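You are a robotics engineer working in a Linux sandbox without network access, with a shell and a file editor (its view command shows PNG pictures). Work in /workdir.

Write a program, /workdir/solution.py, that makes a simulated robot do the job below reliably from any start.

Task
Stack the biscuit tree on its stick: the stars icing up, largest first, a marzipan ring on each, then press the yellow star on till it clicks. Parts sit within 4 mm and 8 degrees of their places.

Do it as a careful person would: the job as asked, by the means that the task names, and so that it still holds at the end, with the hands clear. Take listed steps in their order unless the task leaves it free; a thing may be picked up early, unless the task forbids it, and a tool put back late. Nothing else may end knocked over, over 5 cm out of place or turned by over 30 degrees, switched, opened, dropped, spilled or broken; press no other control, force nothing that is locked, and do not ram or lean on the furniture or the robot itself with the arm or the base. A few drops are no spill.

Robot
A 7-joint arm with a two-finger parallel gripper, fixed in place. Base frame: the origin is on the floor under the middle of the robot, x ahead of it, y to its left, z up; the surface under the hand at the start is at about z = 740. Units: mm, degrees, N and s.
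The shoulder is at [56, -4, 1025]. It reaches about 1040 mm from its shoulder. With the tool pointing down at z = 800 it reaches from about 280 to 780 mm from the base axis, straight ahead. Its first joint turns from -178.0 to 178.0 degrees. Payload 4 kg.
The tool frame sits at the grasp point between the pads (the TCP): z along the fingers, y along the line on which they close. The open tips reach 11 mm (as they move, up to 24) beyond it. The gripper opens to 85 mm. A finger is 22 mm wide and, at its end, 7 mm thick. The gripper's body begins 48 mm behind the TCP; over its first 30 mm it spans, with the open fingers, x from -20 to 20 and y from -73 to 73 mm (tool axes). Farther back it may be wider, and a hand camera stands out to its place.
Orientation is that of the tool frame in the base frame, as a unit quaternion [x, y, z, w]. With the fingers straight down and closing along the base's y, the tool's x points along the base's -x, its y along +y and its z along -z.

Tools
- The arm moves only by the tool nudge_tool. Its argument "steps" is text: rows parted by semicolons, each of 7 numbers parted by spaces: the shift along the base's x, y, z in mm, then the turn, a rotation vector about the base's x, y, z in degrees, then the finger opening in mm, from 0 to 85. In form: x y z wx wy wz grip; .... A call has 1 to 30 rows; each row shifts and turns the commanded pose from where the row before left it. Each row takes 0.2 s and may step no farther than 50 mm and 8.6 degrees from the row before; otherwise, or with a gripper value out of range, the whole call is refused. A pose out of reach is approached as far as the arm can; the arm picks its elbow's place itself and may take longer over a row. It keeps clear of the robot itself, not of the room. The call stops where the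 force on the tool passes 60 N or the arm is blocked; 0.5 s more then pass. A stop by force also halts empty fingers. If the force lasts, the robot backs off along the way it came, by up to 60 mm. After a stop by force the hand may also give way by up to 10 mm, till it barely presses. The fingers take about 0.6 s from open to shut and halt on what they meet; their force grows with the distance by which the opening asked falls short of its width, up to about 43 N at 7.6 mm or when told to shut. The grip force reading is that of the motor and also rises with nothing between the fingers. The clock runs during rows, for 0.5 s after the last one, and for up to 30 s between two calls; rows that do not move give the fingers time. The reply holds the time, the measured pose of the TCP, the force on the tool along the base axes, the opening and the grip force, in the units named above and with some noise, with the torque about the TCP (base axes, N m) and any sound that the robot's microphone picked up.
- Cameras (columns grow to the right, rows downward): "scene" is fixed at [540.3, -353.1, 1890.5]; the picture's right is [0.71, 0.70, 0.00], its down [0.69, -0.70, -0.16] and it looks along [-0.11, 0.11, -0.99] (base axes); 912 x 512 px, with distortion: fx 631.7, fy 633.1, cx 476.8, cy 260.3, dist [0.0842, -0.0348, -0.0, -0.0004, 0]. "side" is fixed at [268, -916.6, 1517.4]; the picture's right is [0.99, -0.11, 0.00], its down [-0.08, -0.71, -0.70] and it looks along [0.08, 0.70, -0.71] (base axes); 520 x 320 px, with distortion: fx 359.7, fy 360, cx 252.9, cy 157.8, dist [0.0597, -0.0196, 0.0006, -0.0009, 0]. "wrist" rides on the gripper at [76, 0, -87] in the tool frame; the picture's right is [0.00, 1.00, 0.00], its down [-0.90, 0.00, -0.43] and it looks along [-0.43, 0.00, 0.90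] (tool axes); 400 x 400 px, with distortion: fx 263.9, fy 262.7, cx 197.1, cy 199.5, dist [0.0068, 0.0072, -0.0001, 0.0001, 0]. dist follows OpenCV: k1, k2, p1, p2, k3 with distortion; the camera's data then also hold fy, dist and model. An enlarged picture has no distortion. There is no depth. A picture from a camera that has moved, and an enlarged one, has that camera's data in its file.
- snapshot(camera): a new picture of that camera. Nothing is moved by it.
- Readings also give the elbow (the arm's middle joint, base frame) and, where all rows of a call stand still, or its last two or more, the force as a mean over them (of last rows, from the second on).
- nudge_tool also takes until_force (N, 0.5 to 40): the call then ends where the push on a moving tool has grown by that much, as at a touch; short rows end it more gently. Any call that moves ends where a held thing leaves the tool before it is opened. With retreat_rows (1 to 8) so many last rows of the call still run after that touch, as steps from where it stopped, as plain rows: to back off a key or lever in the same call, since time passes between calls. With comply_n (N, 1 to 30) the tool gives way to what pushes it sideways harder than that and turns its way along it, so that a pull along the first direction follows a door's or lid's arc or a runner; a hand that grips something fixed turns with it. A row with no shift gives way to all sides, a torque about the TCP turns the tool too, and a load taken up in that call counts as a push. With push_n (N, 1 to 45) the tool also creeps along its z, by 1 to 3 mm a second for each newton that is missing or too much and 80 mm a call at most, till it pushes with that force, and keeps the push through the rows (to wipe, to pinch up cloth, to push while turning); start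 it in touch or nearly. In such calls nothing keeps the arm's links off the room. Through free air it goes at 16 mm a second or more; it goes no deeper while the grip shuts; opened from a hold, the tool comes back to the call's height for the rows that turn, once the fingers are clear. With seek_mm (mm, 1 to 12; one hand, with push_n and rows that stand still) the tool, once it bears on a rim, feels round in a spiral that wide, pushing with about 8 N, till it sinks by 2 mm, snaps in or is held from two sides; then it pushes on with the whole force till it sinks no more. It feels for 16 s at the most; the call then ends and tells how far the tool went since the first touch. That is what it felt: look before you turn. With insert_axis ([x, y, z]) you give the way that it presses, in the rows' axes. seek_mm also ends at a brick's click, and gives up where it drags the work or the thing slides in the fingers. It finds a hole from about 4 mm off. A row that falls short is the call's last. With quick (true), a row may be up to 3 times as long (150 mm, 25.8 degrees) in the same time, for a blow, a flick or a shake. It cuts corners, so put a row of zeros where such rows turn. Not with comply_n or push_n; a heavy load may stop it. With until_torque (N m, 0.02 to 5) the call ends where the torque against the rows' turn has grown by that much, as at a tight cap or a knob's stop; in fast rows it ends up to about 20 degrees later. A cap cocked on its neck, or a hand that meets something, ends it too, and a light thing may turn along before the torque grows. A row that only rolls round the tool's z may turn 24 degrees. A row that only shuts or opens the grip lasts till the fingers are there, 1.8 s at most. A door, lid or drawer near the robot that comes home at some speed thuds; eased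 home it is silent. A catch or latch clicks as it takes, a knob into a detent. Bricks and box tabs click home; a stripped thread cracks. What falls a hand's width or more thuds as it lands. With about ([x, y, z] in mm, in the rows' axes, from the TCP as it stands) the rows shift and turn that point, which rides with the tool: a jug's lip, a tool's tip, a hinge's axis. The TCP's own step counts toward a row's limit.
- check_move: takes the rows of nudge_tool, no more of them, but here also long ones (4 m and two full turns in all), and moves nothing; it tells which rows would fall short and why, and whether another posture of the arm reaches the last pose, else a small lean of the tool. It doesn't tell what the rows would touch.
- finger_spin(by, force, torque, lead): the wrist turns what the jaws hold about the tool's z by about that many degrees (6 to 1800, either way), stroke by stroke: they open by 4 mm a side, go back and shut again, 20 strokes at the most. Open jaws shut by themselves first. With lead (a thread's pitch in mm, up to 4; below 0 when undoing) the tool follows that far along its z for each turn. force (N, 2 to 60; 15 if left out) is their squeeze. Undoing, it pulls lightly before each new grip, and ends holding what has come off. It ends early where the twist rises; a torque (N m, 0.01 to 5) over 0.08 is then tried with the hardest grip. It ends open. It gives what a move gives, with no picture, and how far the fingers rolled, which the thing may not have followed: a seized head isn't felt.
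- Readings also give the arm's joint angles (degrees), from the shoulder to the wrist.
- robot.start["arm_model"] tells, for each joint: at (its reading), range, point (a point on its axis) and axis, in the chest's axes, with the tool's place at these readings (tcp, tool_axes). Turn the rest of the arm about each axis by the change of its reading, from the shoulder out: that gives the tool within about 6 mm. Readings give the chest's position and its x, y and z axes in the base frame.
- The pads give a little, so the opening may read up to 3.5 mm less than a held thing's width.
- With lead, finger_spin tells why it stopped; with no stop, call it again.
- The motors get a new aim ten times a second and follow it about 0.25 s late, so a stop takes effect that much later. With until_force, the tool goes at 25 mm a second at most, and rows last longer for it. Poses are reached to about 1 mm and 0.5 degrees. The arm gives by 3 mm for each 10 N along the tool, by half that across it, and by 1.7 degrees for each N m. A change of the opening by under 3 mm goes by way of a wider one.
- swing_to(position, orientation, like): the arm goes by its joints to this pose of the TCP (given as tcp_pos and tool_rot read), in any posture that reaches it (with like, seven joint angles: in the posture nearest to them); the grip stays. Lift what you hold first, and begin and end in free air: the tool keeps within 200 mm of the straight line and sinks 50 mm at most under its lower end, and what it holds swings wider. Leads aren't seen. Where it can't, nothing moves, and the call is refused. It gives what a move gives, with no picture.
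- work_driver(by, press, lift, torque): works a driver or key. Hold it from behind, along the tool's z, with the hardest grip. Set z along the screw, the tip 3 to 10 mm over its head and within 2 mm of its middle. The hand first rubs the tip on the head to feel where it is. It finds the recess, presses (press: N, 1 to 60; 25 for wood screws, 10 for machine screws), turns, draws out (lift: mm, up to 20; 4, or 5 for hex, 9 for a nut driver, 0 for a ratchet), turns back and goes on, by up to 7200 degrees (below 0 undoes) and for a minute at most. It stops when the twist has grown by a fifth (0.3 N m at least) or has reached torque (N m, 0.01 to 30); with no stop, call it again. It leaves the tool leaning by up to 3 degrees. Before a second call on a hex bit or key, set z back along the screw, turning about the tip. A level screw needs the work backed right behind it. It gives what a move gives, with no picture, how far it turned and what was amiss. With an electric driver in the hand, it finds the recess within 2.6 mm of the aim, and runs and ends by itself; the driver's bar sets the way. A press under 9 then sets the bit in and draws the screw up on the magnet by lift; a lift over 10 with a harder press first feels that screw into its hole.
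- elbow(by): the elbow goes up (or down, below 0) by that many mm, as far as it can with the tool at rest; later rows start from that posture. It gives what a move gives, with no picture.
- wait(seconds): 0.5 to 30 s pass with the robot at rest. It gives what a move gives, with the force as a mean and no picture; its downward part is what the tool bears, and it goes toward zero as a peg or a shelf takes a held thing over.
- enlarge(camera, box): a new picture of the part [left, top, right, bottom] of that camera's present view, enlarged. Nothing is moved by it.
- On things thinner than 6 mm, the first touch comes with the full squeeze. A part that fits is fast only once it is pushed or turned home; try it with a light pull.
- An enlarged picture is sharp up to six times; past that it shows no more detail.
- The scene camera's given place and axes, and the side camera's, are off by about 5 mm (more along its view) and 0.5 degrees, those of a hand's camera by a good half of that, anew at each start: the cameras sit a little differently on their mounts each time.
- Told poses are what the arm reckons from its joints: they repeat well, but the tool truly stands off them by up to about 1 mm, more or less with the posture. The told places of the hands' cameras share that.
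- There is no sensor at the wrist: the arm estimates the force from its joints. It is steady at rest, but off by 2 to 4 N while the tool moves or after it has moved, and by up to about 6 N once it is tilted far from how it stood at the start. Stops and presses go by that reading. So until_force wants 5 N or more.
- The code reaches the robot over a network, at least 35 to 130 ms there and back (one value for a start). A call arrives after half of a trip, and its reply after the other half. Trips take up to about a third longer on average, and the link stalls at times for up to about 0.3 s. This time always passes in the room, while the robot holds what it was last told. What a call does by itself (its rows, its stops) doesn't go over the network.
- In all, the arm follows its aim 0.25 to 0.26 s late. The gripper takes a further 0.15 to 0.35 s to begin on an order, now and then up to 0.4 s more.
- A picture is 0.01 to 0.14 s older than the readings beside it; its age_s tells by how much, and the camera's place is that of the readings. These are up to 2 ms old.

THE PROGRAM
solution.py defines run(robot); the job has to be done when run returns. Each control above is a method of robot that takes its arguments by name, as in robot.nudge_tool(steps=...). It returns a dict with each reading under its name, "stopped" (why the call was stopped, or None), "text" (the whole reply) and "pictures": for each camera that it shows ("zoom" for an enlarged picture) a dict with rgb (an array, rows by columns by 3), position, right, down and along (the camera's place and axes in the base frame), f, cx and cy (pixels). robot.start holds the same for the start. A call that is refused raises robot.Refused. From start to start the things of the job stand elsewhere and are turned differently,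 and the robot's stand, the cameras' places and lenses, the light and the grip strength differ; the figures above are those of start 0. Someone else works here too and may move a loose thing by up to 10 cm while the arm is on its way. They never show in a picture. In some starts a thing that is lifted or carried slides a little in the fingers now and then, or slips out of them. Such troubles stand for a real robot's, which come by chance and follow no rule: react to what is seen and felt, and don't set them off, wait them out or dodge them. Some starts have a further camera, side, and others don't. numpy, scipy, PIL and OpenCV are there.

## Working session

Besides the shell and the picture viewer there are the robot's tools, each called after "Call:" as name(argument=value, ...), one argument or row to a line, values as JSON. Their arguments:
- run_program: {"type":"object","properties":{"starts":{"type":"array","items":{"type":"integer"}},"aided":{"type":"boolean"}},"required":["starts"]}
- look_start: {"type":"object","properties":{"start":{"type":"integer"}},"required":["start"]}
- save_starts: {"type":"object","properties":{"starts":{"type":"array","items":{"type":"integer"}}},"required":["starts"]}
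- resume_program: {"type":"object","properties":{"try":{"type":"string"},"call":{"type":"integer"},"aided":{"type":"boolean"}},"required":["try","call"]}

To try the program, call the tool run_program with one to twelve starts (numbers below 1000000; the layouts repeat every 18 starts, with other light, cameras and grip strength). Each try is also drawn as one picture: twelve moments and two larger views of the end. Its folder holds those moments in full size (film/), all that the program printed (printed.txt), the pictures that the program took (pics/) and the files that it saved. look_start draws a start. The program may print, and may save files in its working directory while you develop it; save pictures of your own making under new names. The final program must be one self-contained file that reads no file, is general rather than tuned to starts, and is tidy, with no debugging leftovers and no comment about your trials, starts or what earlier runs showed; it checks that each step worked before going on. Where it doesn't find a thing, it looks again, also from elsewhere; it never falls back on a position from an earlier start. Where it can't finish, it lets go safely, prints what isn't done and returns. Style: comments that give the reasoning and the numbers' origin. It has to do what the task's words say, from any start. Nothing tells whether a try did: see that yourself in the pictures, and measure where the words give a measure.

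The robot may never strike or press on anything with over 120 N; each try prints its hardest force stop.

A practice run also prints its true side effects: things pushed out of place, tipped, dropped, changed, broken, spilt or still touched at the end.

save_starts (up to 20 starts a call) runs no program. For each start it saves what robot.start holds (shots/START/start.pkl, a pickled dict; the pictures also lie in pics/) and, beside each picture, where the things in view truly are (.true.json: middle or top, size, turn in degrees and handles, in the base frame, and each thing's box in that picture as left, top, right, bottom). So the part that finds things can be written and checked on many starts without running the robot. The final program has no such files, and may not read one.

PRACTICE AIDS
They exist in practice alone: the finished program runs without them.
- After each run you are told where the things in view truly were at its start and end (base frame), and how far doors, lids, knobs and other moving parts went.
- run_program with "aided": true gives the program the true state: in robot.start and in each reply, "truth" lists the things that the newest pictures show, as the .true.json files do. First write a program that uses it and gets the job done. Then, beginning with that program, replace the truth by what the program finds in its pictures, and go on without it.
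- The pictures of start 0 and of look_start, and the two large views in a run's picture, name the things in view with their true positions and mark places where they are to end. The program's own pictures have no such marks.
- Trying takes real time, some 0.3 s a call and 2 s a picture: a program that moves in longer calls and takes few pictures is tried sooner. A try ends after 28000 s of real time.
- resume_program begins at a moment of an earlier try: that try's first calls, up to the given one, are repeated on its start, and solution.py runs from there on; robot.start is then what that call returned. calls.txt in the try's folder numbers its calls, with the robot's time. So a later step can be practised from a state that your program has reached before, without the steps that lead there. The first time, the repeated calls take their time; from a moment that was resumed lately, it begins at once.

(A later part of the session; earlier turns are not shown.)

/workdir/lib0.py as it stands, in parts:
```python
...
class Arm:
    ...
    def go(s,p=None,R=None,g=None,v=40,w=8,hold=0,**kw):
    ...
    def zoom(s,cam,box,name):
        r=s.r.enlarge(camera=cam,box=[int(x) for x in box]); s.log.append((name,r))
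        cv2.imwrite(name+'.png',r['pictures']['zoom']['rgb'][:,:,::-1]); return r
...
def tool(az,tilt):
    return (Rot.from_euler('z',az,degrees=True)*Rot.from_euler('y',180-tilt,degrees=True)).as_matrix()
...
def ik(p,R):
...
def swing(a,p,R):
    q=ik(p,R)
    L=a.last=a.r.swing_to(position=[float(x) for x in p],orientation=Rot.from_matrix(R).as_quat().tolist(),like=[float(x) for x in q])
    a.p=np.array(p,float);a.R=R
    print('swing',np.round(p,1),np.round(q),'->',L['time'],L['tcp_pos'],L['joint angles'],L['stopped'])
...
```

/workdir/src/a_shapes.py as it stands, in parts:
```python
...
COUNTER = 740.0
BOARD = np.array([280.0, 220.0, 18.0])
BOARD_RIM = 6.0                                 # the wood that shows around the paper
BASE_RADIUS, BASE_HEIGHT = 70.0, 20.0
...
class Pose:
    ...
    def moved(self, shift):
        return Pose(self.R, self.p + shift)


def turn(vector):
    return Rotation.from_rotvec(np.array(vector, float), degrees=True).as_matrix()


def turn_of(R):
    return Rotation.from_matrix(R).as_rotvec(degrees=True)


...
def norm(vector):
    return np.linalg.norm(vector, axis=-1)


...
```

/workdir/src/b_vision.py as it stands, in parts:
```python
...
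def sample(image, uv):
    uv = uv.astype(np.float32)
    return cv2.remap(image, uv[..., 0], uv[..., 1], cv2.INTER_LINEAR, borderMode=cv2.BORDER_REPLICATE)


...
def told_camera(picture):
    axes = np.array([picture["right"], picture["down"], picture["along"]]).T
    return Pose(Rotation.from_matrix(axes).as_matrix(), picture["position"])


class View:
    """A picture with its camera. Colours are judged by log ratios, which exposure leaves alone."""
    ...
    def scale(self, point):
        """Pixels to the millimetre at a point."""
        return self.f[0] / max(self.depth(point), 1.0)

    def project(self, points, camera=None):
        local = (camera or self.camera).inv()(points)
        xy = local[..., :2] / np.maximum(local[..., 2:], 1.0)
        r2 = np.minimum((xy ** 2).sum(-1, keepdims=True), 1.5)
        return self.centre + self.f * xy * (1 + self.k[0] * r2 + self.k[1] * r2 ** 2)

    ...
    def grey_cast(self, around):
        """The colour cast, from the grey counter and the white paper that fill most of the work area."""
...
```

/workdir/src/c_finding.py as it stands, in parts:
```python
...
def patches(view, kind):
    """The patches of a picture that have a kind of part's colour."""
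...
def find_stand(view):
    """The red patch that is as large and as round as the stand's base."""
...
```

```bash
cd /workdir && cat src/b_vision.py && cat src/c_finding.py
```

```text
# ---------------------------------------------------------------------------------------------- pictures
def ramp(value, low, high):
    return np.clip((value - low) / (high - low), 0, 1)


def sample(image, uv):
    uv = uv.astype(np.float32)
    return cv2.remap(image, uv[..., 0], uv[..., 1], cv2.INTER_LINEAR, borderMode=cv2.BORDER_REPLICATE)


def disc(diameter):
    size = 2 * int(diameter / 2) + 1
    return cv2.getStructuringElement(cv2.MORPH_ELLIPSE, (size, size))


def told_camera(picture):
    axes = np.array([picture["right"], picture["down"], picture["along"]]).T
    return Pose(Rotation.from_matrix(axes).as_matrix(), picture["position"])


class View:
    """A picture with its camera. Colours are judged by log ratios, which exposure leaves alone."""

    def __init__(self, picture, camera, cast=(0, 0)):
        self.camera = camera
        self.f = np.array([picture["f"], picture.get("fy", picture["f"])])
        self.centre = np.array([picture["cx"], picture["cy"]]) - 0.5      # told from the first pixel's corner
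        self.k = picture.get("dist", (0, 0))[:2]
        self.rgb = cv2.GaussianBlur(np.asarray(picture["rgb"], np.float32), (0, 0), 0.7)
        log = np.log(self.rgb + 8)                                        # the 8 quietens grain in the dark
        self.redness = log[..., 0] - log[..., 1] - np.float32(cast[0])
        self.yellowness = log[..., 1] - log[..., 2] - np.float32(cast[1])
        self.size = np.array(self.rgb.shape[1::-1])
        self.hidden = np.zeros(self.rgb.shape[:2], np.uint8)
        self.colours = {}

    def colour(self, name):
        """How well each pixel matches a material, 0 to 1. Limits lie midway between the materials' colours."""
        if name not in self.colours:
            a, b = self.redness, self.yellowness
            lemon = 0.5 * b - a                    # about 0 for wood and for warm light, 0.08 for marzipan
            self.colours[name] = {
                "green": lambda: ramp(-a, 0.06, 0.22) * ramp(b, 0.03, 0.12),
                "red": lambda: ramp(a - 1.5 * np.abs(b), 0.1, 0.25),
                "cream": lambda: ramp(b, 0.07, 0.14) * ramp(lemon, 0.015, 0.05) * ramp(a, -0.12, -0.06)
                * ramp(-b, -1.1, -0.8),
                "yellow": lambda: ramp(lemon, 0.16, 0.28) * ramp(a, -0.12, -0.04),
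                "wood": lambda: ramp(b, 0.1, 0.22) * ramp(a, 0.02, 0.08),
                "baked": lambda: ramp(b, 0.15, 0.3),
                "paper": lambda: ramp(-np.hypot(a, b), -0.24, -0.12),
                "unred": lambda: 1 - self.colour("red"),
            }[name]().astype(np.float32)
        return self.colours[name]

    def depth(self, points):
        return (np.asarray(points) - self.camera.p) @ self.camera.R[:, 2]

    def scale(self, point):
        """Pixels to the millimetre at a point."""
        return self.f[0] / max(self.depth(point), 1.0)

    def project(self, points, camera=None):
        local = (camera or self.camera).inv()(points)
        xy = local[..., :2] / np.maximum(local[..., 2:], 1.0)
        r2 = np.minimum((xy ** 2).sum(-1, keepdims=True), 1.5)
        return self.centre + self.f * xy * (1 + self.k[0] * r2 + self.k[1] * r2 ** 2)

    def on_level(self, uv, z):
        """Where the rays through these pixels meet the level z."""
        xy = seen = (np.asarray(uv, float) - self.centre) / self.f
        for _ in range(4):
            r2 = (xy ** 2).sum(-1, keepdims=True)
            xy = seen / (1 + self.k[0] * r2 + self.k[1] * r2 ** 2)
        ray = xy @ self.camera.R[:, :2].T + self.camera.R[:, 2]
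        return self.camera.p + ray * (z - self.camera.p[2]) / np.minimum(ray[..., 2:], -1e-3)

    def paint(self, pieces, mask=None):
        mask = np.zeros_like(self.hidden) if mask is None else mask
        for piece in pieces:
            uv = np.clip(self.project(piece), -4000, 4000)
            cv2.fillConvexPoly(mask, cv2.convexHull(np.round(uv * 8).astype(np.int32)), 1, shift=3)
        return mask

    def hide(self, pieces):
        self.paint(pieces, self.hidden)

    def lookup(self, mask, uv):
        u, v = np.moveaxis(np.clip(np.round(uv), 0, self.size - 1).astype(int), -1, 0)
        return mask[v, u]

    def shows(self, uv, border=3):
        return ((uv >= border) & (uv < self.size - border)).all(-1) & (self.lookup(self.hidden, uv) == 0)

    def blobs(self, mask):
        """The pixels (column, row) of each connected patch."""
        count, labels, stats, _ = cv2.connectedComponentsWithStats(mask.astype(np.uint8))
        for i in range(1, count):
            left, top, width, height, area = stats[i]
            if area >= 10:
                yield np.argwhere(labels[top:top + height, left:left + width] == i)[:, ::-1] + [left, top]

    def grey_cast(self, around):
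        """The colour cast, from the grey counter and the white paper that fill most of the work area."""
        grid = np.mgrid[-250:250:8, -250:250:8, 0:1].reshape(3, -1).T + around
        uv = self.project(grid)
        uv = uv[self.shows(uv)]
        rgb = self.lookup(self.rgb, uv)
        uv = uv[(rgb.min(1) > 25) & (rgb.max(1) < 245)]
        return [np.median(self.lookup(ratio, uv)) for ratio in (self.redness, self.yellowness)]


# ---------------------------------------------------------------------------------------------- outline fit
def outline(view, pieces):
    """Points, 3 px apart or more, on the visible outline of a union of convex pieces, with outward normals."""
    points, normals = [], []
    for piece in pieces:
        uv = view.project(piece)
        hull = cv2.convexHull(uv.astype(np.float32), returnPoints=False)[:, 0]
        after = np.roll(hull, -1)
        side = uv[after] - uv[hull]
        ends = np.r_[0, np.cumsum(norm(side))]
        along = np.arange(0.5, ends[-1], max(3.0, ends[-1] / 200))
        i = np.searchsorted(ends, along) - 1
        share = (along - ends[i]) / norm(side)[i]
        near, far = view.depth(piece[hull[i]]), view.depth(piece[after[i]])
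        share = (share * near / (share * near + (1 - share) * far))[:, None]      # undo the perspective
        points.append(piece[hull[i]] * (1 - share) + piece[after[i]] * share)
        normals.append(unit(side[i][:, ::-1] * [1, -1]))
    points, normals = np.vstack(points), np.vstack(normals)
    uv = view.project(points)
    keep = view.shows(uv + 2 * normals) & view.shows(uv - 2 * normals)
    if len(pieces) > 1:
        keep &= view.lookup(view.paint(pieces), uv + 1.8 * normals) == 0
    return points[keep], normals[keep]


def find_edges(view, shape, pose, reach):
    """Search across the expected outline for the real one: a sharp step that has the thing's colour inside.

    Returns the outline's points, their normals, the pixels found, and which points found any."""
    result = []
    steps = np.arange(-reach - 4.0, reach + 5.0)
    for colour, pieces in shape:
        points, normals = outline(view, [pose(piece) for piece in pieces])
        if len(points) == 0:
            continue
        uv = view.project(points)
        line = uv[:, None] + steps[:, None] * normals[:, None]
        rgb, match = sample(view.rgb, line), sample(view.colour(colour), line)
        slope = norm(np.roll(rgb, -1, 1) - np.roll(rgb, 1, 1))
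        inside = np.maximum(np.roll(match, 1, 1), (np.roll(match, 2, 1) + np.roll(match, 3, 1)) / 2)
        outside = np.minimum(np.roll(match, -2, 1), np.roll(match, -3, 1))
        peak = (slope >= np.roll(slope, 1, 1)) & (slope > np.roll(slope, -1, 1))
        # The polished counter mirrors things, so the same colour outside weakens an edge but doesn't rule it out.
        score = peak * slope / (slope + 15) * inside * (1 - 0.7 * outside) * view.shows(line)
        score *= (np.abs(steps) <= reach) * (1 - 0.3 * (steps / reach) ** 2)
        rows, best = np.arange(len(uv)), np.clip(score.argmax(1), 1, len(steps) - 2)
        before, at, behind = (slope[rows, best + d] for d in (-1, 0, 1))
        offset = steps[best] + np.clip(0.5 * (behind - before) / np.maximum(2 * at - before - behind, 1e-3), -1, 1)
        result.append((points, normals, uv + offset[:, None] * normals, score[rows, best] > 0.12))
    if not result:
        return np.zeros((0, 3)), np.zeros((0, 2)), np.zeros((0, 2)), np.zeros(0, bool)
    return [np.concatenate(column) for column in zip(*result)]


def spread(shift, turning, axes=np.eye(3)):
    """A pose's covariance from standard deviations (mm, degrees) along and about the given axes."""
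    both = np.kron(np.eye(2), axes)
    return both @ np.diag(np.r_[np.ones(3) * shift, np.ones(3) * turning] ** 2) @ both.T


Fit = namedtuple("Fit", "pose cov match")       # match: the share of the outline that lies on a real edge


def centred(view, shape, pose, search):
    """Slide a shape across the view, by up to search mm, to where it best covers its colour."""
    colour, pieces = shape[0]
    scale = view.scale(pose.p)
    reach = int(min(search * scale, 150)) + 1
    inside = view.paint([pose(piece) for piece in pieces])
    template = 2 * inside.astype(np.float32) - cv2.dilate(inside, disc(min(6 * scale, 30) + 2))
    evidence = np.pad((view.colour(colour) - 0.5) * (view.hidden == 0), reach)
    score = cv2.matchTemplate(evidence, template, cv2.TM_CCORR)
    offsets = np.moveaxis(np.indices(score.shape)[::-1], 0, -1) - reach
    shift = offsets.reshape(-1, 2)[(score - 0.1 * norm(offsets)).argmax()]
    return pose.moved(view.camera.R[:, :2] @ shift / scale)


def fit(view, shape, guess, cov, search, slack=2.5):
    """Move a shape from a guess, known within cov, until its outline lies on the picture's edges.

    The guess may be search mm off across the view; once centred, its outline may be slack mm off."""
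    prior, scale = np.linalg.inv(cov), view.scale(guess.p)
    pose, information = centred(view, shape, guess, search) if search else guess, prior
    close = max(1.0, 0.25 * scale)               # px; the shapes are true to about a quarter of a millimetre
    for reach in np.geomspace(np.clip(slack * scale, 3 * close, 60), 3 * close, 7).round().astype(int):
        points, normals, edges, found = find_edges(view, shape, pose, reach)
        if found.sum() < 8:
            return Fit(guess, cov, 0.0)
        local, normals, edges = pose.inv()(points[found]), normals[found], edges[found]
        for softness in (reach / 2, reach / 3, reach / 5):
            points = pose(local)
            miss = ((edges - view.project(points)) * normals).sum(1)
            seen = view.camera.inv()(points)
            pull = np.c_[normals, -(normals * seen[:, :2]).sum(1) / seen[:, 2]] * view.f[0] / seen[:, 2:]
            pull = pull @ view.camera.R.T
            J = np.c_[pull, np.radians(np.cross(points - pose.p, pull))]
            # Neighbouring edge points err alike, so together they count as 30 independent ones.
            weight = min(1, 30 / len(miss)) / (softness ** 2 + miss ** 2) * 4
            information = prior + J.T @ (J * weight[:, None])
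            drift = np.r_[pose.p - guess.p, turn_of(pose.R @ guess.R.T)]
            step = np.linalg.solve(information, J.T @ (weight * miss) - prior @ drift)
            pose = Pose(turn(step[3:]) @ pose.R, pose.p + step[:3])
    miss = ((edges - view.project(pose(local))) * normals).sum(1)
    return Fit(pose, np.linalg.inv(information), (np.abs(miss) < close).sum() / len(found))


# ---------------------------------------------------------------------------------------------- finding things
class Thing:
    """A loose part and where it was last seen. To the hand it is an upright cylinder to keep out of."""

    def __init__(self, part, p, top):
        self.part, self.p, self.top = part, p, top
        self.failures = 0


def extent(view, pixels, z):
    """A patch laid on the level z: its middle, area, and the variances and axes of its filled outline."""
    corner = pixels.min(0) - 1
    mask = np.zeros((pixels.max(0) - corner + 2)[::-1], np.uint8)
    mask[tuple((pixels - corner).T[::-1])] = 1
    mask = cv2.resize(mask, None, fx=3, fy=3, interpolation=cv2.INTER_NEAREST)
    contour = max(cv2.findContours(mask, cv2.RETR_EXTERNAL, cv2.CHAIN_APPROX_NONE)[0], key=len)[:, 0]
    points = view.on_level((contour - 1) / 3 + corner, z)
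    origin = points.mean(0)
    m = cv2.moments((points - origin)[:, :2].astype(np.float32))
    area = max(m["m00"], 1e-6)
    variances, axes = np.linalg.eigh(np.array([[m["mu20"], m["mu11"]], [m["mu11"], m["mu02"]]]) / area)
    return origin + [m["m10"] / area, m["m01"] / area, 0], area, np.maximum(variances, 1e-6), axes


def star_size(variance):
    """The size of the star whose icing has this variance along its longest axis (from the icing's outline)."""
    return np.sqrt(variance) / 0.167


def nearest_star(size):
    return min(STARS, key=lambda star: abs(star.size - size))


def off_boards(boards, p):
    """How far a place is outside the nearest board's edge; below 0 on a board."""
    return min([(np.abs(board.inv()(p)[:2]) - BOARD[:2] / 2).max() for board in boards] + [1e3])


def patches(view, kind):
    """The patches of a picture that have a kind of part's colour."""
    scale = view.scale(view.on_level(view.size / 2, COUNTER))
    green = cv2.morphologyEx((view.colour("green") > 0.5).astype(np.uint8), cv2.MORPH_OPEN, np.ones((2, 2)))
    if kind == "star":
        return view.blobs((view.colour("green") > 0.5) & (cv2.dilate(green, disc(5)) > 0))
    # Where icing blurs into biscuit, or yellow into grey, the mixture looks like another material.
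    free = cv2.dilate(green, disc(8 * scale + 3)) == 0
    yellow = ((view.colour("yellow") > 0.5) & free & (view.rgb[..., 0] > 70)).astype(np.uint8)
    if kind == "topper":
        return view.blobs(yellow)
    free &= cv2.dilate(cv2.erode(yellow, disc(3 * scale + 2)), disc(12 * scale + 5)) == 0
    return view.blobs((view.colour("cream") > 0.5) & free & (view.rgb[..., 0] > 60))


def sightings(view, boards):
    """The loose parts that a wide picture shows whole."""
    seen = []
    margin = cv2.dilate(view.hidden, disc(5))
    for kind in ("star", "ring", "topper"):
        for pixels in patches(view, kind):
            if not view.shows(pixels).all() or view.lookup(margin, pixels).any():
                continue
            p, area, variances, _ = extent(view, pixels, COUNTER + 20)
            short, long = 4 * np.sqrt(variances)             # the axes of the ellipse with those variances
            size = star_size(variances[1])
            if kind == "star" and 36 < size < 122 and area > 250:
                part = nearest_star(size)
            elif kind == "ring" and 18 < long < 38 and short > 9 and area > max(170, 0.55 * short * long):
                part = RING
            elif kind == "topper" and 22 < long < 70 and area > 250:
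                part = TOPPER
            else:
                continue
            # Beyond the arm's reach nothing belongs to the job, and a glancing view places things badly.
            if norm(p[:2]) > 1080 or unit(view.camera.p - p)[2] < 0.6:
                continue
            edge = off_boards(boards, p)
            floor = COUNTER + BOARD[2] * (edge < 0)
            p = extent(view, pixels, floor + (part.height if kind == "star" else part.height / 2))[0]
            top = floor + max(part.height, RING_SIZE if kind == "ring" else 0)      # a ring may stand on its rim
            if kind == "star" and -5 < edge < part.size / 2 + 5:
                top = COUNTER + 48                                                  # it may lean on the board
            seen.append(Thing(part, np.r_[p[:2], floor + part.height / 2], top))
    return seen


def find_stand(view):
    """The red patch that is as large and as round as the stand's base."""
    for pixels in sorted(view.blobs(view.colour("red") > 0.5), key=len, reverse=True)[:6]:
        points = view.on_level(pixels, COUNTER + BASE_HEIGHT)[:, :2].astype(np.float32)
        centre, radius = cv2.minEnclosingCircle(points)
        if abs(radius - BASE_RADIUS) < 10 and cv2.contourArea(cv2.convexHull(points)) > 0.8 * np.pi * radius ** 2:
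            return Pose(p=[*centre, COUNTER])
    return None


def fit_board(view, guess):
    return fit(view, board_shape(), guess, spread([8, 8, 0.3], [0.05, 0.05, 2]), 0, slack=16)


def find_boards(view, around):
    """Boards are found by their wooden rims on a top-down map of 4 mm cells, then fitted by their paper."""
    cell, half = 4.0, 190
    grid = np.mgrid[-half:half + 1, -half:half + 1, 0:1].reshape(3, 2 * half + 1, -1).T * cell
    grid += [*around[:2], COUNTER + BOARD[2]]
    wood = sample(view.colour("wood"), view.project(grid))
    patch = np.mgrid[-50:51, -50:51, 0:1].reshape(3, 101, 101).T * cell
    best, best_yaw = np.zeros_like(wood), np.zeros_like(wood)
    for yaw in range(0, 180, 2):
        edge = (np.abs(patch @ rz(yaw))[..., :2] - BOARD[:2] / 2).max(-1) + BOARD_RIM / 2
        rim, beside = np.abs(edge) < 4, (np.abs(edge) > 8) & (np.abs(edge) < 18)
        score = cv2.filter2D(wood, -1, rim / rim.sum() - beside / beside.sum())
        best_yaw[score > best], best = yaw, np.maximum(best, score)
    boards = []
    while best.max() > 0.2:
        i = np.unravel_index(best.argmax(), best.shape)
        found = fit_board(view, Pose(rz(best_yaw[i]), grid[i] - BOARD[2] * UP))
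        if found.match > 0.55:
            boards.append(found.pose)
        best[norm(grid - grid[i]) < BOARD[1]] = 0
    return boards
```

```bash
cd /workdir && cat dev.py lib0.py t6.py mont.py; ls shots/0 shots/0/pics; ls runs/*
```

```text
import glob,pickle,json,sys,time
for f in sorted(glob.glob('/workdir/src/[a-e]_*.py')): exec(compile(open(f).read(),f,'exec'))
from mont import mont
np.set_printoptions(precision=2,suppress=True,linewidth=200)
def draw(view,shape,pose,k=2):
    im=cv2.resize(view.rgb[:,:,::-1].astype('u1'),None,fx=k,fy=k)
    P,n,e,ok=find_edges(view,shape,pose,4); uv=view.project(P); m=np.abs(((e-uv)*n).sum(1))
    for u,o,d in zip(uv,ok,m): cv2.circle(im,tuple(int(x) for x in (u+.5)*k),2,(255,0,0) if o and d<max(1,.25*view.scale(pose.p)) else (255,0,255),-1)
    return im
import numpy as np, cv2, pickle, time
from scipy.spatial.transform import Rotation as Rot
class Arm:
    def __init__(s, robot):
        s.r=robot; s.last=robot.start
        s.p=np.array(s.last['tcp_pos'],float); s.R=Rot.from_quat(s.last['tool_rot']).as_matrix(); s.g=85
        s.log=[]
    def go(s,p=None,R=None,g=None,v=40,w=8,hold=0,**kw):
        p=s.p if p is None else np.array(p,float); R=s.R if R is None else R; g=s.g if g is None else g
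        d=p-s.p; rv=Rot.from_matrix(R@s.R.T).as_rotvec(degrees=True)
        n=int(max(1,np.ceil(np.linalg.norm(d)/v),np.ceil(np.linalg.norm(rv)/w)))
        rows=[' '.join('%.3f'%x for x in [*(d/n),*(rv/n),g])]*n+['0 0 0 0 0 0 %.2f'%g]*hold
        for i in range(0,len(rows),30):
            s.last=s.r.nudge_tool(steps=';'.join(rows[i:i+30]),**kw)
        s.p,s.R,s.g=p,R,g
        L=s.last
        print('go',np.round(p,1),g,'->',L['time'],L['tcp_pos'],np.round(Rot.from_matrix(Rot.from_quat(L['tool_rot']).as_matrix()@R.T).as_rotvec(degrees=True),2),L['force'],L['grip_width'],L['grasp_force'],L['stopped'],np.round(L['joint angles']),[l for l in L['text'].split('\n') if l.split(':')[0] not in ('time','tcp_pos','tool_rot','force','moment','grip_width','grasp_force','joint angles','elbow','chest position','chest axes',"joints allow a turn about the tool's z of")])
        return L
    def snap(s,cam,name):
        r=s.r.snapshot(camera=cam); s.log.append((name,r)); 
        cv2.imwrite(name+'.png',r['pictures'][cam]['rgb'][:,:,::-1]); return r
    def zoom(s,cam,box,name):
        r=s.r.enlarge(camera=cam,box=[int(x) for x in box]); s.log.append((name,r))
        cv2.imwrite(name+'.png',r['pictures']['zoom']['rgb'][:,:,::-1]); return r
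    def zoomat(s,cam,P,mm,name):
        c=s.r.start['pictures'][cam]; u,z=proj(c,P); h=mm*c['f']/z
        H,W=c['rgb'].shape[:2]
        return s.zoom(cam,[max(0,u[0]-h),max(0,u[1]-h),min(W,u[0]+h),min(H,u[1]+h)],name)
def proj(c,P):
    M=np.array([c['right'],c['down'],c['along']]); q=M@(np.array(P)-c['position']); x=q[:2]/q[2]; r2=x@x
    k=c.get('dist',[0,0]); x=x*(1+k[0]*r2+k[1]*r2*r2)
    return np.array([c['cx']+c['f']*x[0],c['cy']+c.get('fy',c['f'])*x[1]]),q[2]
def tool(az,tilt):
    return (Rot.from_euler('z',az,degrees=True)*Rot.from_euler('y',180-tilt,degrees=True)).as_matrix()
def Rz(a): return Rot.from_euler('z',a,degrees=True).as_matrix()
def Ry(a): return Rot.from_euler('y',a,degrees=True).as_matrix()
def wrap(a): return (a+180)%360-180
def ik(p,R):
    S=np.array([60,0,1024.8]);L1,L2,L3=420.8,314.3,309.5
    w=np.array(p)-L3*R[:,2]-S; d=np.linalg.norm(w)
    if d>L1+L2-1: return None
    j4=np.degrees(np.arccos((d*d-L1*L1-L2*L2)/(2*L1*L2)))
    j1=np.degrees(np.arctan2(w[1],w[0]))
    j2=np.degrees(np.arccos(w[2]/d)-np.arccos((d*d+L1*L1-L2*L2)/(2*d*L1)))
    M=(Rz(j1)@Ry(j2+j4)).T@R
    a,b,c=Rot.from_matrix(M).as_euler('ZYZ',degrees=True)
    return [j1,j2,0,j4,-a,b,wrap(180-c)]
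def swing(a,p,R):
    q=ik(p,R)
    L=a.last=a.r.swing_to(position=[float(x) for x in p],orientation=Rot.from_matrix(R).as_quat().tolist(),like=[float(x) for x in q])
    a.p=np.array(p,float);a.R=R
    print('swing',np.round(p,1),np.round(q),'->',L['time'],L['tcp_pos'],L['joint angles'],L['stopped'])
def tip(g):
    return 11+np.sqrt(57.15**2-(g/2-4.9)**2)-np.sqrt(57.15**2-37.6**2)-1.0*(1-g/85)
from dev import *
import os
ims=[]
for s in sorted(int(x) for x in os.listdir('shots')):
    d=pickle.load(open(f'shots/{s}/start.pkl','rb')); T=json.load(open(f'shots/{s}/pics/000_scene.true.json'))['things']
    S=np.array([t for t in T if t['name']=='tree stand'][0]['centre']); S[2]=740
    c=d['pictures']['scene']; v=View(c,told_camera(c)); st=find_stand(v)
    if st is None: print(s,'no stand'); continue
    v=View(c,told_camera(c).moved(S-st.p),v.grey_cast(st.p)); t0=time.time(); B=find_boards(v,S); t0=time.time()-t0
    o=[s,(S-st.p)[:2].round(),len(B),[round(float(fit_board(v,b).match),2) for b in B]]
    for cam in ('scene','wrist'):
        if cam=='wrist':
            c=d['pictures']['wrist']; v=View(c,told_camera(c)); t=v.camera@Pose(CAMERA_R,CAMERA_P).inv(); v=View(c,v.camera,v.grey_cast(v.on_level([200,120],740))); v.hide([t(p) for p in finger_pieces(85)])
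            if s in(4,8,12,14): ims.append(draw(v,board_shape(),max([fit_board(v,b) for b in B],key=lambda f:-np.linalg.det(f.cov)).pose))
        seen=sightings(v,B); errs=[]
        for t in T:
            k={'m':'ring','st':'star','su':'topper'}.get(t['name'][:2],'ring' if t['name'][0]=='m' else None)
            if not k: continue
            m=[x for x in seen if x.part.kind==k and norm(x.p[:2]-t['centre'][:2])<25]
            if not m:
                if v.shows(v.project(np.array(t['centre'])+np.array([[1,1,0],[1,-1,0],[-1,1,0],[-1,-1,0]])*t['size'][0]/2)).all() and unit(v.camera.p-t['centre'])[2]>.62: o.append(f"MISS {cam} {k}{t['centre'][:2]}")
                continue
            seen.remove(m[0]); errs.append(norm(m[0].p[:2]-t['centre'][:2]))
            if k=='star' and m[0].part.size!=t['size'][0]: o.append(f"{cam} size {t['size'][0]}->{m[0].part.size}")
        o+=[round(max(errs+[0]),1)]+[f'FALSE {cam} {x.part.kind}{x.p[:2].round()}' for x in seen]
    print(*o)
mont(ims,4,480)
import sys,cv2,numpy as np
def mont(ims,cols,size,out='/workdir/v/a.jpg',names=None):
    a=[]
    for i,im in enumerate(ims):
        h,w=im.shape[:2]
        if w>h: im=im[:,(w-h)//2:(w-h)//2+h]
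        im=cv2.resize(im,(size,size),interpolation=cv2.INTER_AREA if size<h else cv2.INTER_LINEAR)
        if names: cv2.putText(im,names[i][-34:],(3,14),0,.45,(0,255,255),1)
        a.append(im)
    while len(a)%cols: a.append(a[0]*0)
    cv2.imwrite(out,np.vstack([np.hstack(a[i:i+cols]) for i in range(0,len(a),cols)]),[1,92])
if __name__=='__main__':
    d,cols,size=sys.argv[1],int(sys.argv[2]),int(sys.argv[3]); n=sys.argv[4:]
    mont([cv2.imread(f'{d}/{x}.png') for x in n],cols,size,names=n)
shots/0:
pics
start.pkl

shots/0/pics:
000_scene.json
000_scene.png
000_scene.true.json
000_side.json
000_side.png
000_side.true.json
000_wrist.json
000_wrist.png
000_wrist.true.json
runs/002_start0:
calls.txt
film
film.png
log.pkl
pics
printed.txt
scene_g0.png
scene_g0c.png
scene_g1.png
scene_g1_0.png
scene_g1_24.png
scene_g1_40.png
scene_g1_60.png
scene_g1_85.png
scene_star.png
side_g0.png
side_g1.png
side_stand.png
solution.py
w_star.png
w_stick.png
w_stick_z.png
w_sugar.png
wrist_g0.png
wrist_g24.png
wrist_g40.png
wrist_g60.png
wrist_g85.png

runs/003_start0:
board.png
cal0.png
calls.txt
film
film.png
fl.png
fr.png
pics
printed.txt
solution.py
tip0.png

runs/004_start0:
board.png
cal0.png
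cal1.png
cal2.png
cal3.png
cal4.png
cal5.png
calls.txt
end_side.png
film
film.png
fl.png
fr.png
log.pkl
pics
printed.txt
ring_after.png
ring_at.png
ring_down.png
ring_held.png
ring_in.png
ring_look.png
ring_lookz.png
ring_over.png
ring_overs.png
ring_overw.png
ring_pre.png
ring_shut.png
ring_side.png
solution.py
star_after.png
star_at.png
star_down.png
star_held.png
star_in.png
star_look.png
star_lookz.png
star_over.png
star_overs.png
star_overw.png
star_pre.png
star_shut.png
star_side.png
sugar_end.png
sugar_in.png
sugar_look.png
sugar_lookz.png
sugar_over.png
sugar_pre.png
sugar_shut.png
tip0.png
tip1.png
tip2.png
tip3.png
tip4.png
tip5.png

runs/005_start12:
calls.txt
film
film.png
pics
printed.txt
solution.py

runs/006_start12:
calls.txt
film
film.png
pics
printed.txt
solution.py
```

View /workdir/shots/0/pics/000_scene.png

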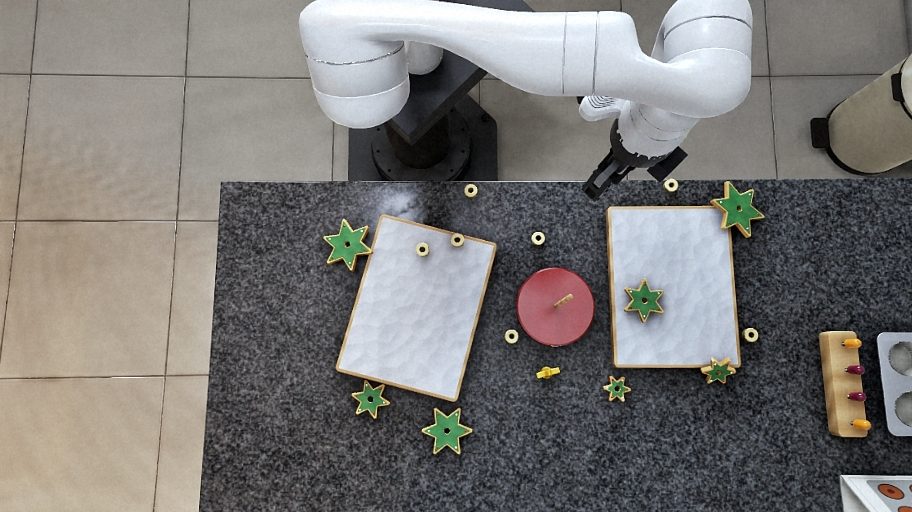

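```bash
cd /workdir && python3 -c "
import json
T=json.load(open('shots/0/pics/000_scene.true.json'))
print(T.keys())
for t in T['things']: print({k:v for k,v in t.items()})
" | cut -c1-260; cat solution.py | sed -n '60,140p'
```

```text
dict_keys(['time_s', 'things'])
{'name': 'tree stand', 'centre': [581.0, -171.0, 834.0], 'size': [140.0, 140.0, 187.0], 'yaw': -133.0, 'tilt': 0, 'foot_top_z': [740.0, 927.0], 'box': [516, 268, 595, 346]}
{'name': 'star biscuit', 'centre': [693.0, 188.0, 759.0], 'size': [108.0, 95.0, 10.0], 'yaw': 152.0, 'tilt': 18, 'foot_top_z': [740.0, 779.0], 'box': [710, 181, 765, 238]}
{'name': 'marzipan ring', 'centre': [579.0, 142.0, 746.0], 'size': [24.0, 23.0, 12.0], 'yaw': -81.0, 'tilt': 0, 'foot_top_z': [740.0, 752.0], 'box': [663, 179, 678, 193]}
{'name': 'star biscuit', 'centre': [238.0, -354.0, 755.0], 'size': [98.0, 87.0, 10.0], 'yaw': 146.0, 'tilt': 12, 'foot_top_z': [738.0, 772.0], 'box': [323, 219, 373, 272]}
{'name': 'marzipan ring', 'centre': [563.0, -264.0, 746.0], 'size': [24.0, 23.0, 12.0], 'yaw': -74.0, 'tilt': 180, 'foot_top_z': [740.0, 752.0], 'box': [504, 330, 518, 343]}
{'name': 'star biscuit', 'centre': [595.0, -459.0, 745.0], 'size': [88.0, 78.0, 10.0], 'yaw': 164.0, 'tilt': 0, 'foot_top_z': [740.0, 750.0], 'box': [422, 407, 473, 454]}
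{'name': 'marzipan ring', 'centre': [861.0, 36.0, 746.0], 'size': [24.0, 23.0, 12.0], 'yaw': 78.0, 'tilt': 0, 'foot_top_z': [740.0, 752.0], 'box': [742, 328, 758, 342]}
{'name': 'star biscuit', 'centre': [685.0, -55.0, 763.0], 'size': [78.0, 69.0, 10.0], 'yaw': 11.0, 'tilt': 0, 'foot_top_z': [758.0, 768.0], 'box': [624, 278, 664, 323]}
{'name': 'marzipan ring', 'centre': [341.0, -267.0, 764.0], 'size': [24.0, 23.0, 12.0], 'yaw': -77.0, 'tilt': 0, 'foot_top_z': [758.0, 770.0], 'box': [416, 243, 430, 257]}
{'name': 'star biscuit', 'centre': [462.0, -515.0, 745.0], 'size': [68.0, 61.0, 10.0], 'yaw': -29.0, 'tilt': 0, 'foot_top_z': [740.0, 750.0], 'box': [352, 380, 390, 419]}
{'name': 'marzipan ring', 'centre': [474.0, -102.0, 746.0], 'size': [24.0, 23.0, 12.0], 'yaw': -86.0, 'tilt': 0, 'foot_top_z': [740.0, 752.0], 'box': [531, 232, 545, 246]}
{'name': 'star biscuit', 'centre': [858.0, -54.0, 761.0], 'size': [58.0, 52.0, 10.0], 'yaw': -135.0, 'tilt': 40, 'foot_top_z': [740.0, 781.0], 'box': [700, 357, 736, 383]}
{'name': 'marzipan ring', 'centre': [373.0, -211.0, 764.0], 'size': [24.0, 23.0, 12.0], 'yaw': -168.0, 'tilt': 0, 'foot_top_z': [758.0, 770.0], 'box': [451, 233, 464, 247]}
{'name': 'star biscuit', 'centre': [757.0, -199.0, 745.0], 'size': [48.0, 43.0, 10.0], 'yaw': -79.0, 'tilt': 0, 'foot_top_z': [740.0, 750.0], 'box': [603, 376, 631, 401]}
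{'name': 'marzipan ring', 'centre': [323.0, -125.0, 746.0], 'size': [24.0, 23.0, 12.0], 'yaw': -148.0, 'tilt': 0, 'foot_top_z': [740.0, 752.0], 'box': [465, 185, 478, 198]}
{'name': 'sugar star', 'centre': [650.0, -266.0, 763.0], 'size': [41.0, 20.0, 47.0], 'yaw': 59.0, 'tilt': 0, 'foot_top_z': [740.0, 787.0], 'box': [536, 366, 560, 379]}
        return [t for t in r['truth'] if t['size'][0]==size][0]
    cur={s:find(s,robot.start) for s in (108,98,88,58)}
    def test(size,azwant,kind,t,off,w,short,dl=0):
        T=cur[size]; P=np.array(T['centre']); az=azwant+(T['yaw']+(30 if kind in('two','tips') else 0)-azwant+30)%60-30
        R=tool(az+dl,t); p=P-Rz(az)@[off,0,4.0]-R@[11,0,tip(w)]
        if kind=='two':
            p=P-Rz(az)@[size*.433-1,0,4.0]-Rz(az+dl)@[off,0,0]-R@[11,0,tip(w)]
        if np.linalg.norm(a.p[:2]-p[:2])>90 or Rot.from_matrix(R@a.R.T).magnitude()>1:
            a.go([*a.p[:2],1000]); swing(a,[p[0],p[1],1000],R)
        a.go(p+[0,0,30],R,g=min(85,w+12)); a.go(p,v=10)
        a.go(g=w-3); L=a.last; w0=L['grip_width']
        if L['grasp_force']<2: a.go(g=w-6); w0=a.last['grip_width']
        if a.last['grasp_force']<2: a.go(g=w-9); w0=a.last['grip_width']
        a.go(g=w0-short,hold=10); L=a.last
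        a.go(p+[0,0,25],v=8)
        st=a.last['stopped']
        if st: a.p=np.array(a.last['tcp_pos'])
        t1=find(size)
        if not st and t1['tilt']<12:
            a.go(a.p+[0,0,40]); a.go(a.p-[0,0,40]); robot.wait(seconds=10)
        t2=find(size)
        a.go(p+[0,0,1],v=8); a.go(g=min(85,w+12)); a.p=np.array(a.last['tcp_pos']); a.go(p+[0,0,40])
        cur[size]=find(size)
        out.append((size,kind,t,off,w,short,dl,'grip',L['grip_width'],L['grasp_force'],st and st[:40],'tilt',t1['tilt'],t2['tilt'],(np.array(t2['centre'])-P).tolist(),t2['yaw']-T['yaw']))
    with contextlib.redirect_stdout(io.StringIO()):
      try:
        for dl in (5,7,8,9,11,15,20): test(98,-23,'two',18,4,52,4.5,dl)
        test(98,-23,'two',18,0,52,4.5,8)
        test(98,-10,'notch',10,10,68,3)
        test(98,-10,'notch',15,10,68,3)
        test(98,-10,'notch',20,9,68,3)
        test(98,-10,'notch',24,8,67,3)
        test(98,-10,'notch',28,6,66,3)
        for dl in (7,8,9,11): test(108,30,'two',15,4,57,5,dl)
        test(108,30,'notch',18,9,73,3)
        test(108,30,'notch',22,9,73,4)
      except Exception as e: out.append(repr(e))
    for o in out: print(*o)
```

```bash
cd /workdir && cat > t7.py <<'E'
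from dev import *
# true scene camera from truth positions of rings/stars, then rectify
def truecam(s):
    d=pickle.load(open(f'shots/{s}/start.pkl','rb')); T=json.load(open(f'shots/{s}/pics/000_scene.true.json'))['things']
    S=np.array([t for t in T if t['name']=='tree stand'][0]['centre']); S[2]=740
    c=d['pictures']['scene']; v=View(c,told_camera(c)); st=find_stand(v)
    v=View(c,told_camera(c).moved(S-st.p),v.grey_cast(st.p))
    P=[];U=[]
    for kind,nm,dz in(('star','star b',5),('ring','marz',0)):
        for px in patches(v,kind):
            u=px.mean(0)
            for t in T:
                if t['name'].startswith(nm) and t['tilt'] in(0,180) and norm(v.project(np.array(t['centre']))-u)<6 and len(px)>50: P.append(np.array(t['centre'])+[0,0,dz]);U.append(u)
    P=np.array(P);U=np.array(U); c0=v.camera
    cam=lambda x:Pose(turn(x[3:])@c0.R,c0.p+x[:3])
    r=least_squares(lambda x:np.r_[(v.project(P,cam(x))-U).ravel()/.4,x[:3]/12,x[3:]/.7],np.zeros(6),loss='soft_l1')
    v.camera=cam(r.x); return v,S,r
if __name__=='__main__':
  for s in range(18):
    v,S,r=truecam(s)
    c=pickle.load(open(f'shots/{s}/start.pkl','rb'))['pictures']['scene']; c0=told_camera(c)
    print(s,c0.R.T@(v.camera.p-c0.p),turn_of(c0.R.T@v.camera.R),c0.p,c0.R[:,2],v.size,round(v.scale(S),2))
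  v,S,r=truecam(0)
  g=np.mgrid[-450:450:.7,-230:230:.7,0:1].reshape(3,1286,-1).T@rz(45).T+[*S[:2],758]
  cv2.imwrite('v/a.jpg',sample(v.rgb,v.project(g))[::-1,:,::-1])
E
python3 t7.py
```

```text
0 [ 5.59 -4.02  7.82] [-0.07  0.55  0.04] [ 540.3 -353.1 1890.5] [-0.11  0.11 -0.99] [912 512] 0.55
1 [4.36 8.39 1.63] [ 0.16 -0.52 -0.22] [ 422.8  -96.1 1829.7] [ 0.01 -0.17 -0.99] [912 512] 0.55
2 [  3.86   8.46 -10.39] [ 0.18  0.1  -0.05] [ 496.5   68.7 2179.7] [ 0.01 -0.22 -0.98] [912 512] 0.48
3 [ -0.35 -18.95  13.92] [-1.19  0.39  0.76] [ 841.7 -294.6 1794.1] [-0.31  0.2  -0.93] [912 512] 0.56
4 [ 8.6   1.26 -3.05] [0.11 0.37 0.15] [ 523.3 -500.1 1830. ] [-0.13  0.21 -0.97] [912 512] 0.55
5 [-3.27 -0.13  0.47] [-0.16 -0.23  0.19] [ 471.2   82.6 1868.6] [-0.01 -0.25 -0.97] [912 512] 0.44
6 [-11.46 -10.96   3.59] [ 0.1  -0.09 -0.69] [ 546.1  -11.9 2224.1] [-0.07 -0.11 -0.99] [912 512] 0.42
7 [-11.98  -0.64   7.42] [-0.14  0.35  0.  ] [ 379. -333. 1863.] [-0.02  0.15 -0.99] [912 512] 0.54
8 [-0.82 -4.91  1.39] [-0.14  0.08  0.02] [ 376.3  177.8 2222.7] [ 0.11 -0.23 -0.97] [912 512] 0.45
9 [  5.66 -21.01   3.04] [-0.76 -0.16  0.4 ] [ 730.  -401.6 1817. ] [-0.25  0.26 -0.93] [912 512] 0.58
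10 [ 2.33 -5.5  -2.33] [ 0.17  0.13 -0.11] [ 219.1 -493.1 1860.8] [ 0.06  0.11 -0.99] [912 512] 0.55
11 [-0.27 -7.19  1.31] [-0.13 -0.23 -0.78] [ 479.9 -501.  2217.7] [-0.03  0.21 -0.98] [912 512] 0.46
12 [ -0.81 -18.54  11.05] [-1.09  0.88  0.14] [ 629.2 -408.3 1803.5] [-0.19  0.2  -0.96] [912 512] 0.56
13 [ 6.21 -2.77 -1.07] [ 0.05 -0.1  -0.32] [ 599.1  241.4 1812.9] [-0.16 -0.03 -0.99] [912 512] 0.58
14 [-6.15 -2.41 -5.03] [-0.13  0.03 -0.07] [ 348.6 -445.9 1820.8] [ 0.06  0.22 -0.97] [912 512] 0.42
15 [-2.53 -4.41  0.19] [-0.03  0.45 -0.31] [ 721.3 -391.6 1779.1] [-0.28  0.15 -0.95] [912 512] 0.47
16 [ -1.72 -11.92   1.07] [-0.07  0.24 -0.11] [ 678.6 -423.7 1821.4] [-0.2   0.12 -0.97] [912 512] 0.52
17 [-3.68 -7.06 -2.27] [ 0.09  0.26 -0.14] [ 831.6  382.  2074.4] [-0.31 -0.07 -0.95] [912 512] 0.5[ WARN:0@3.007] global loadsave.cpp:1063 imwrite_ Unsupported depth image for selected encoder is fallbacked to CV_8U.
```

View /workdir/v/a.jpg

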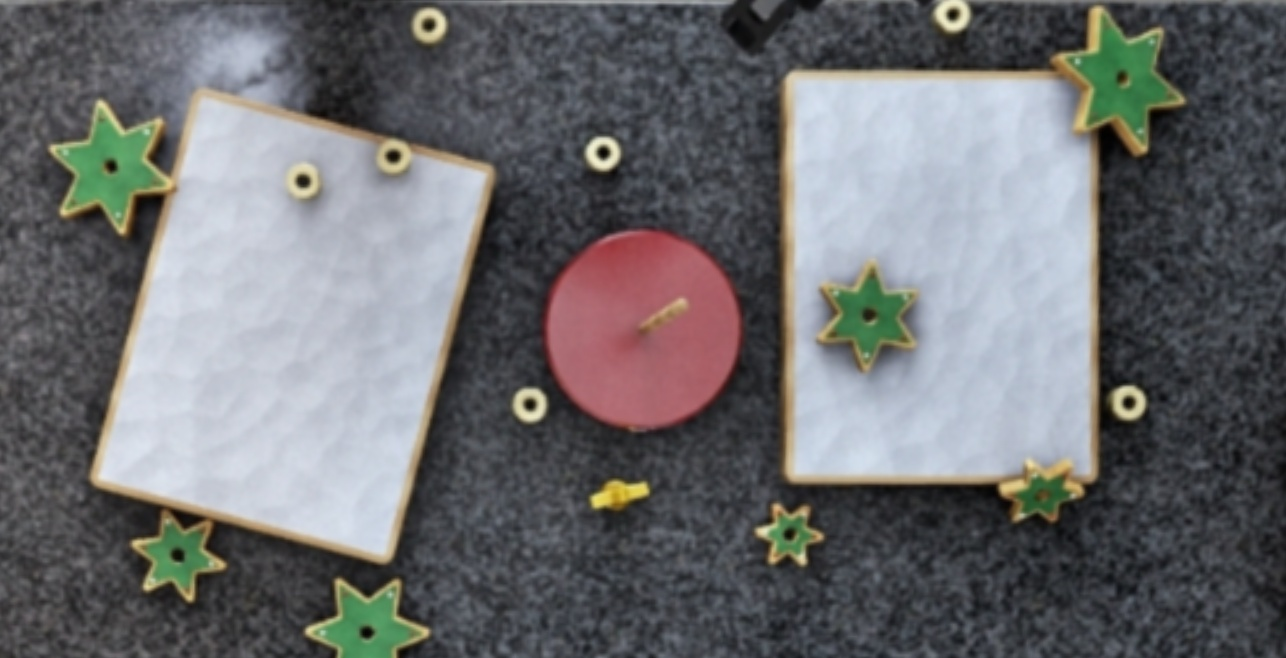

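```bash
cd /workdir && sed -i 's/BOARD = np.array(\[280.0, 220.0, 18.0\])/BOARD = np.array([290.0, 220.0, 18.0])/; s/^BOARD_RIM = 6.0 /BOARD_RIM = 5.0 /' src/a_shapes.py && cp solution.py exp_grip.py && cp lib0.py solution.py && cat >> solution.py <<'E'
def run(robot):
    a=Arm(robot)
    T=[t for t in robot.start['truth']]
    a.go([*a.p[:2],1080])
    log=[]
    for t in T:
        if t['name'][:4] not in('star','suga') and not (t['name'][0]=='m' and 20<t['tilt']<160): continue
        P=np.array(t['centre']); az=np.degrees(np.arctan2(P[1],P[0]-60))
        lean=-25+max(0,(np.hypot(*P[:2])-650)/12)
        R=tool(az+180,-lean-50) if False else tool(az+180,-25-max(0,(np.hypot(*P[:2])-650)/12))
        along=R@[-.43,0,.903]
        p=P-along*340-R@[76.3,0,-86.3]
        try: swing(a,p,R)
        except Exception as e: print(e); continue
        n=t['name'][:4]+str(int(t['size'][0]))
        h=(t['size'][0]/2+14)*264/340
        r=a.zoom('wrist',[197-h,199-h,197+h,199+h],n); log.append((n,r,t,a.last))
    pickle.dump(log,open('log.pkl','wb'))
E
python3 -c "
from lib0 import *
R=tool(180,-25); print(R@[-.43,0,.903], R@[76,0,-86], ik([500,0,1000],R))
R=tool(180,-45); print(R@[-.43,0,.903], R@[76,0,-86], ik([800,0,1000],R))
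"
```

```text
[-8.08805807e-03  9.90501443e-19 -1.00012178e+00] [ 3.25342213e+01 -3.98429300e-15  1.10061458e+02] [np.float64(2.968270022795652e-15), np.float64(5.530462471354826), 0, np.float64(115.7384154789808), np.float64(-0.0), np.float64(33.7311220496644), np.float64(0.0)]
[ 3.34461508e-01 -4.09597215e-17 -9.42573339e-01] [-7.07106781e+00  8.65956056e-16  1.14551299e+02] [np.float64(2.9465649704081513e-15), np.float64(35.47593230589091), 0, np.float64(82.74685898170188), np.float64(1.2722218725854067e-14), np.float64(16.777208712407205), np.float64(0.0)]
```

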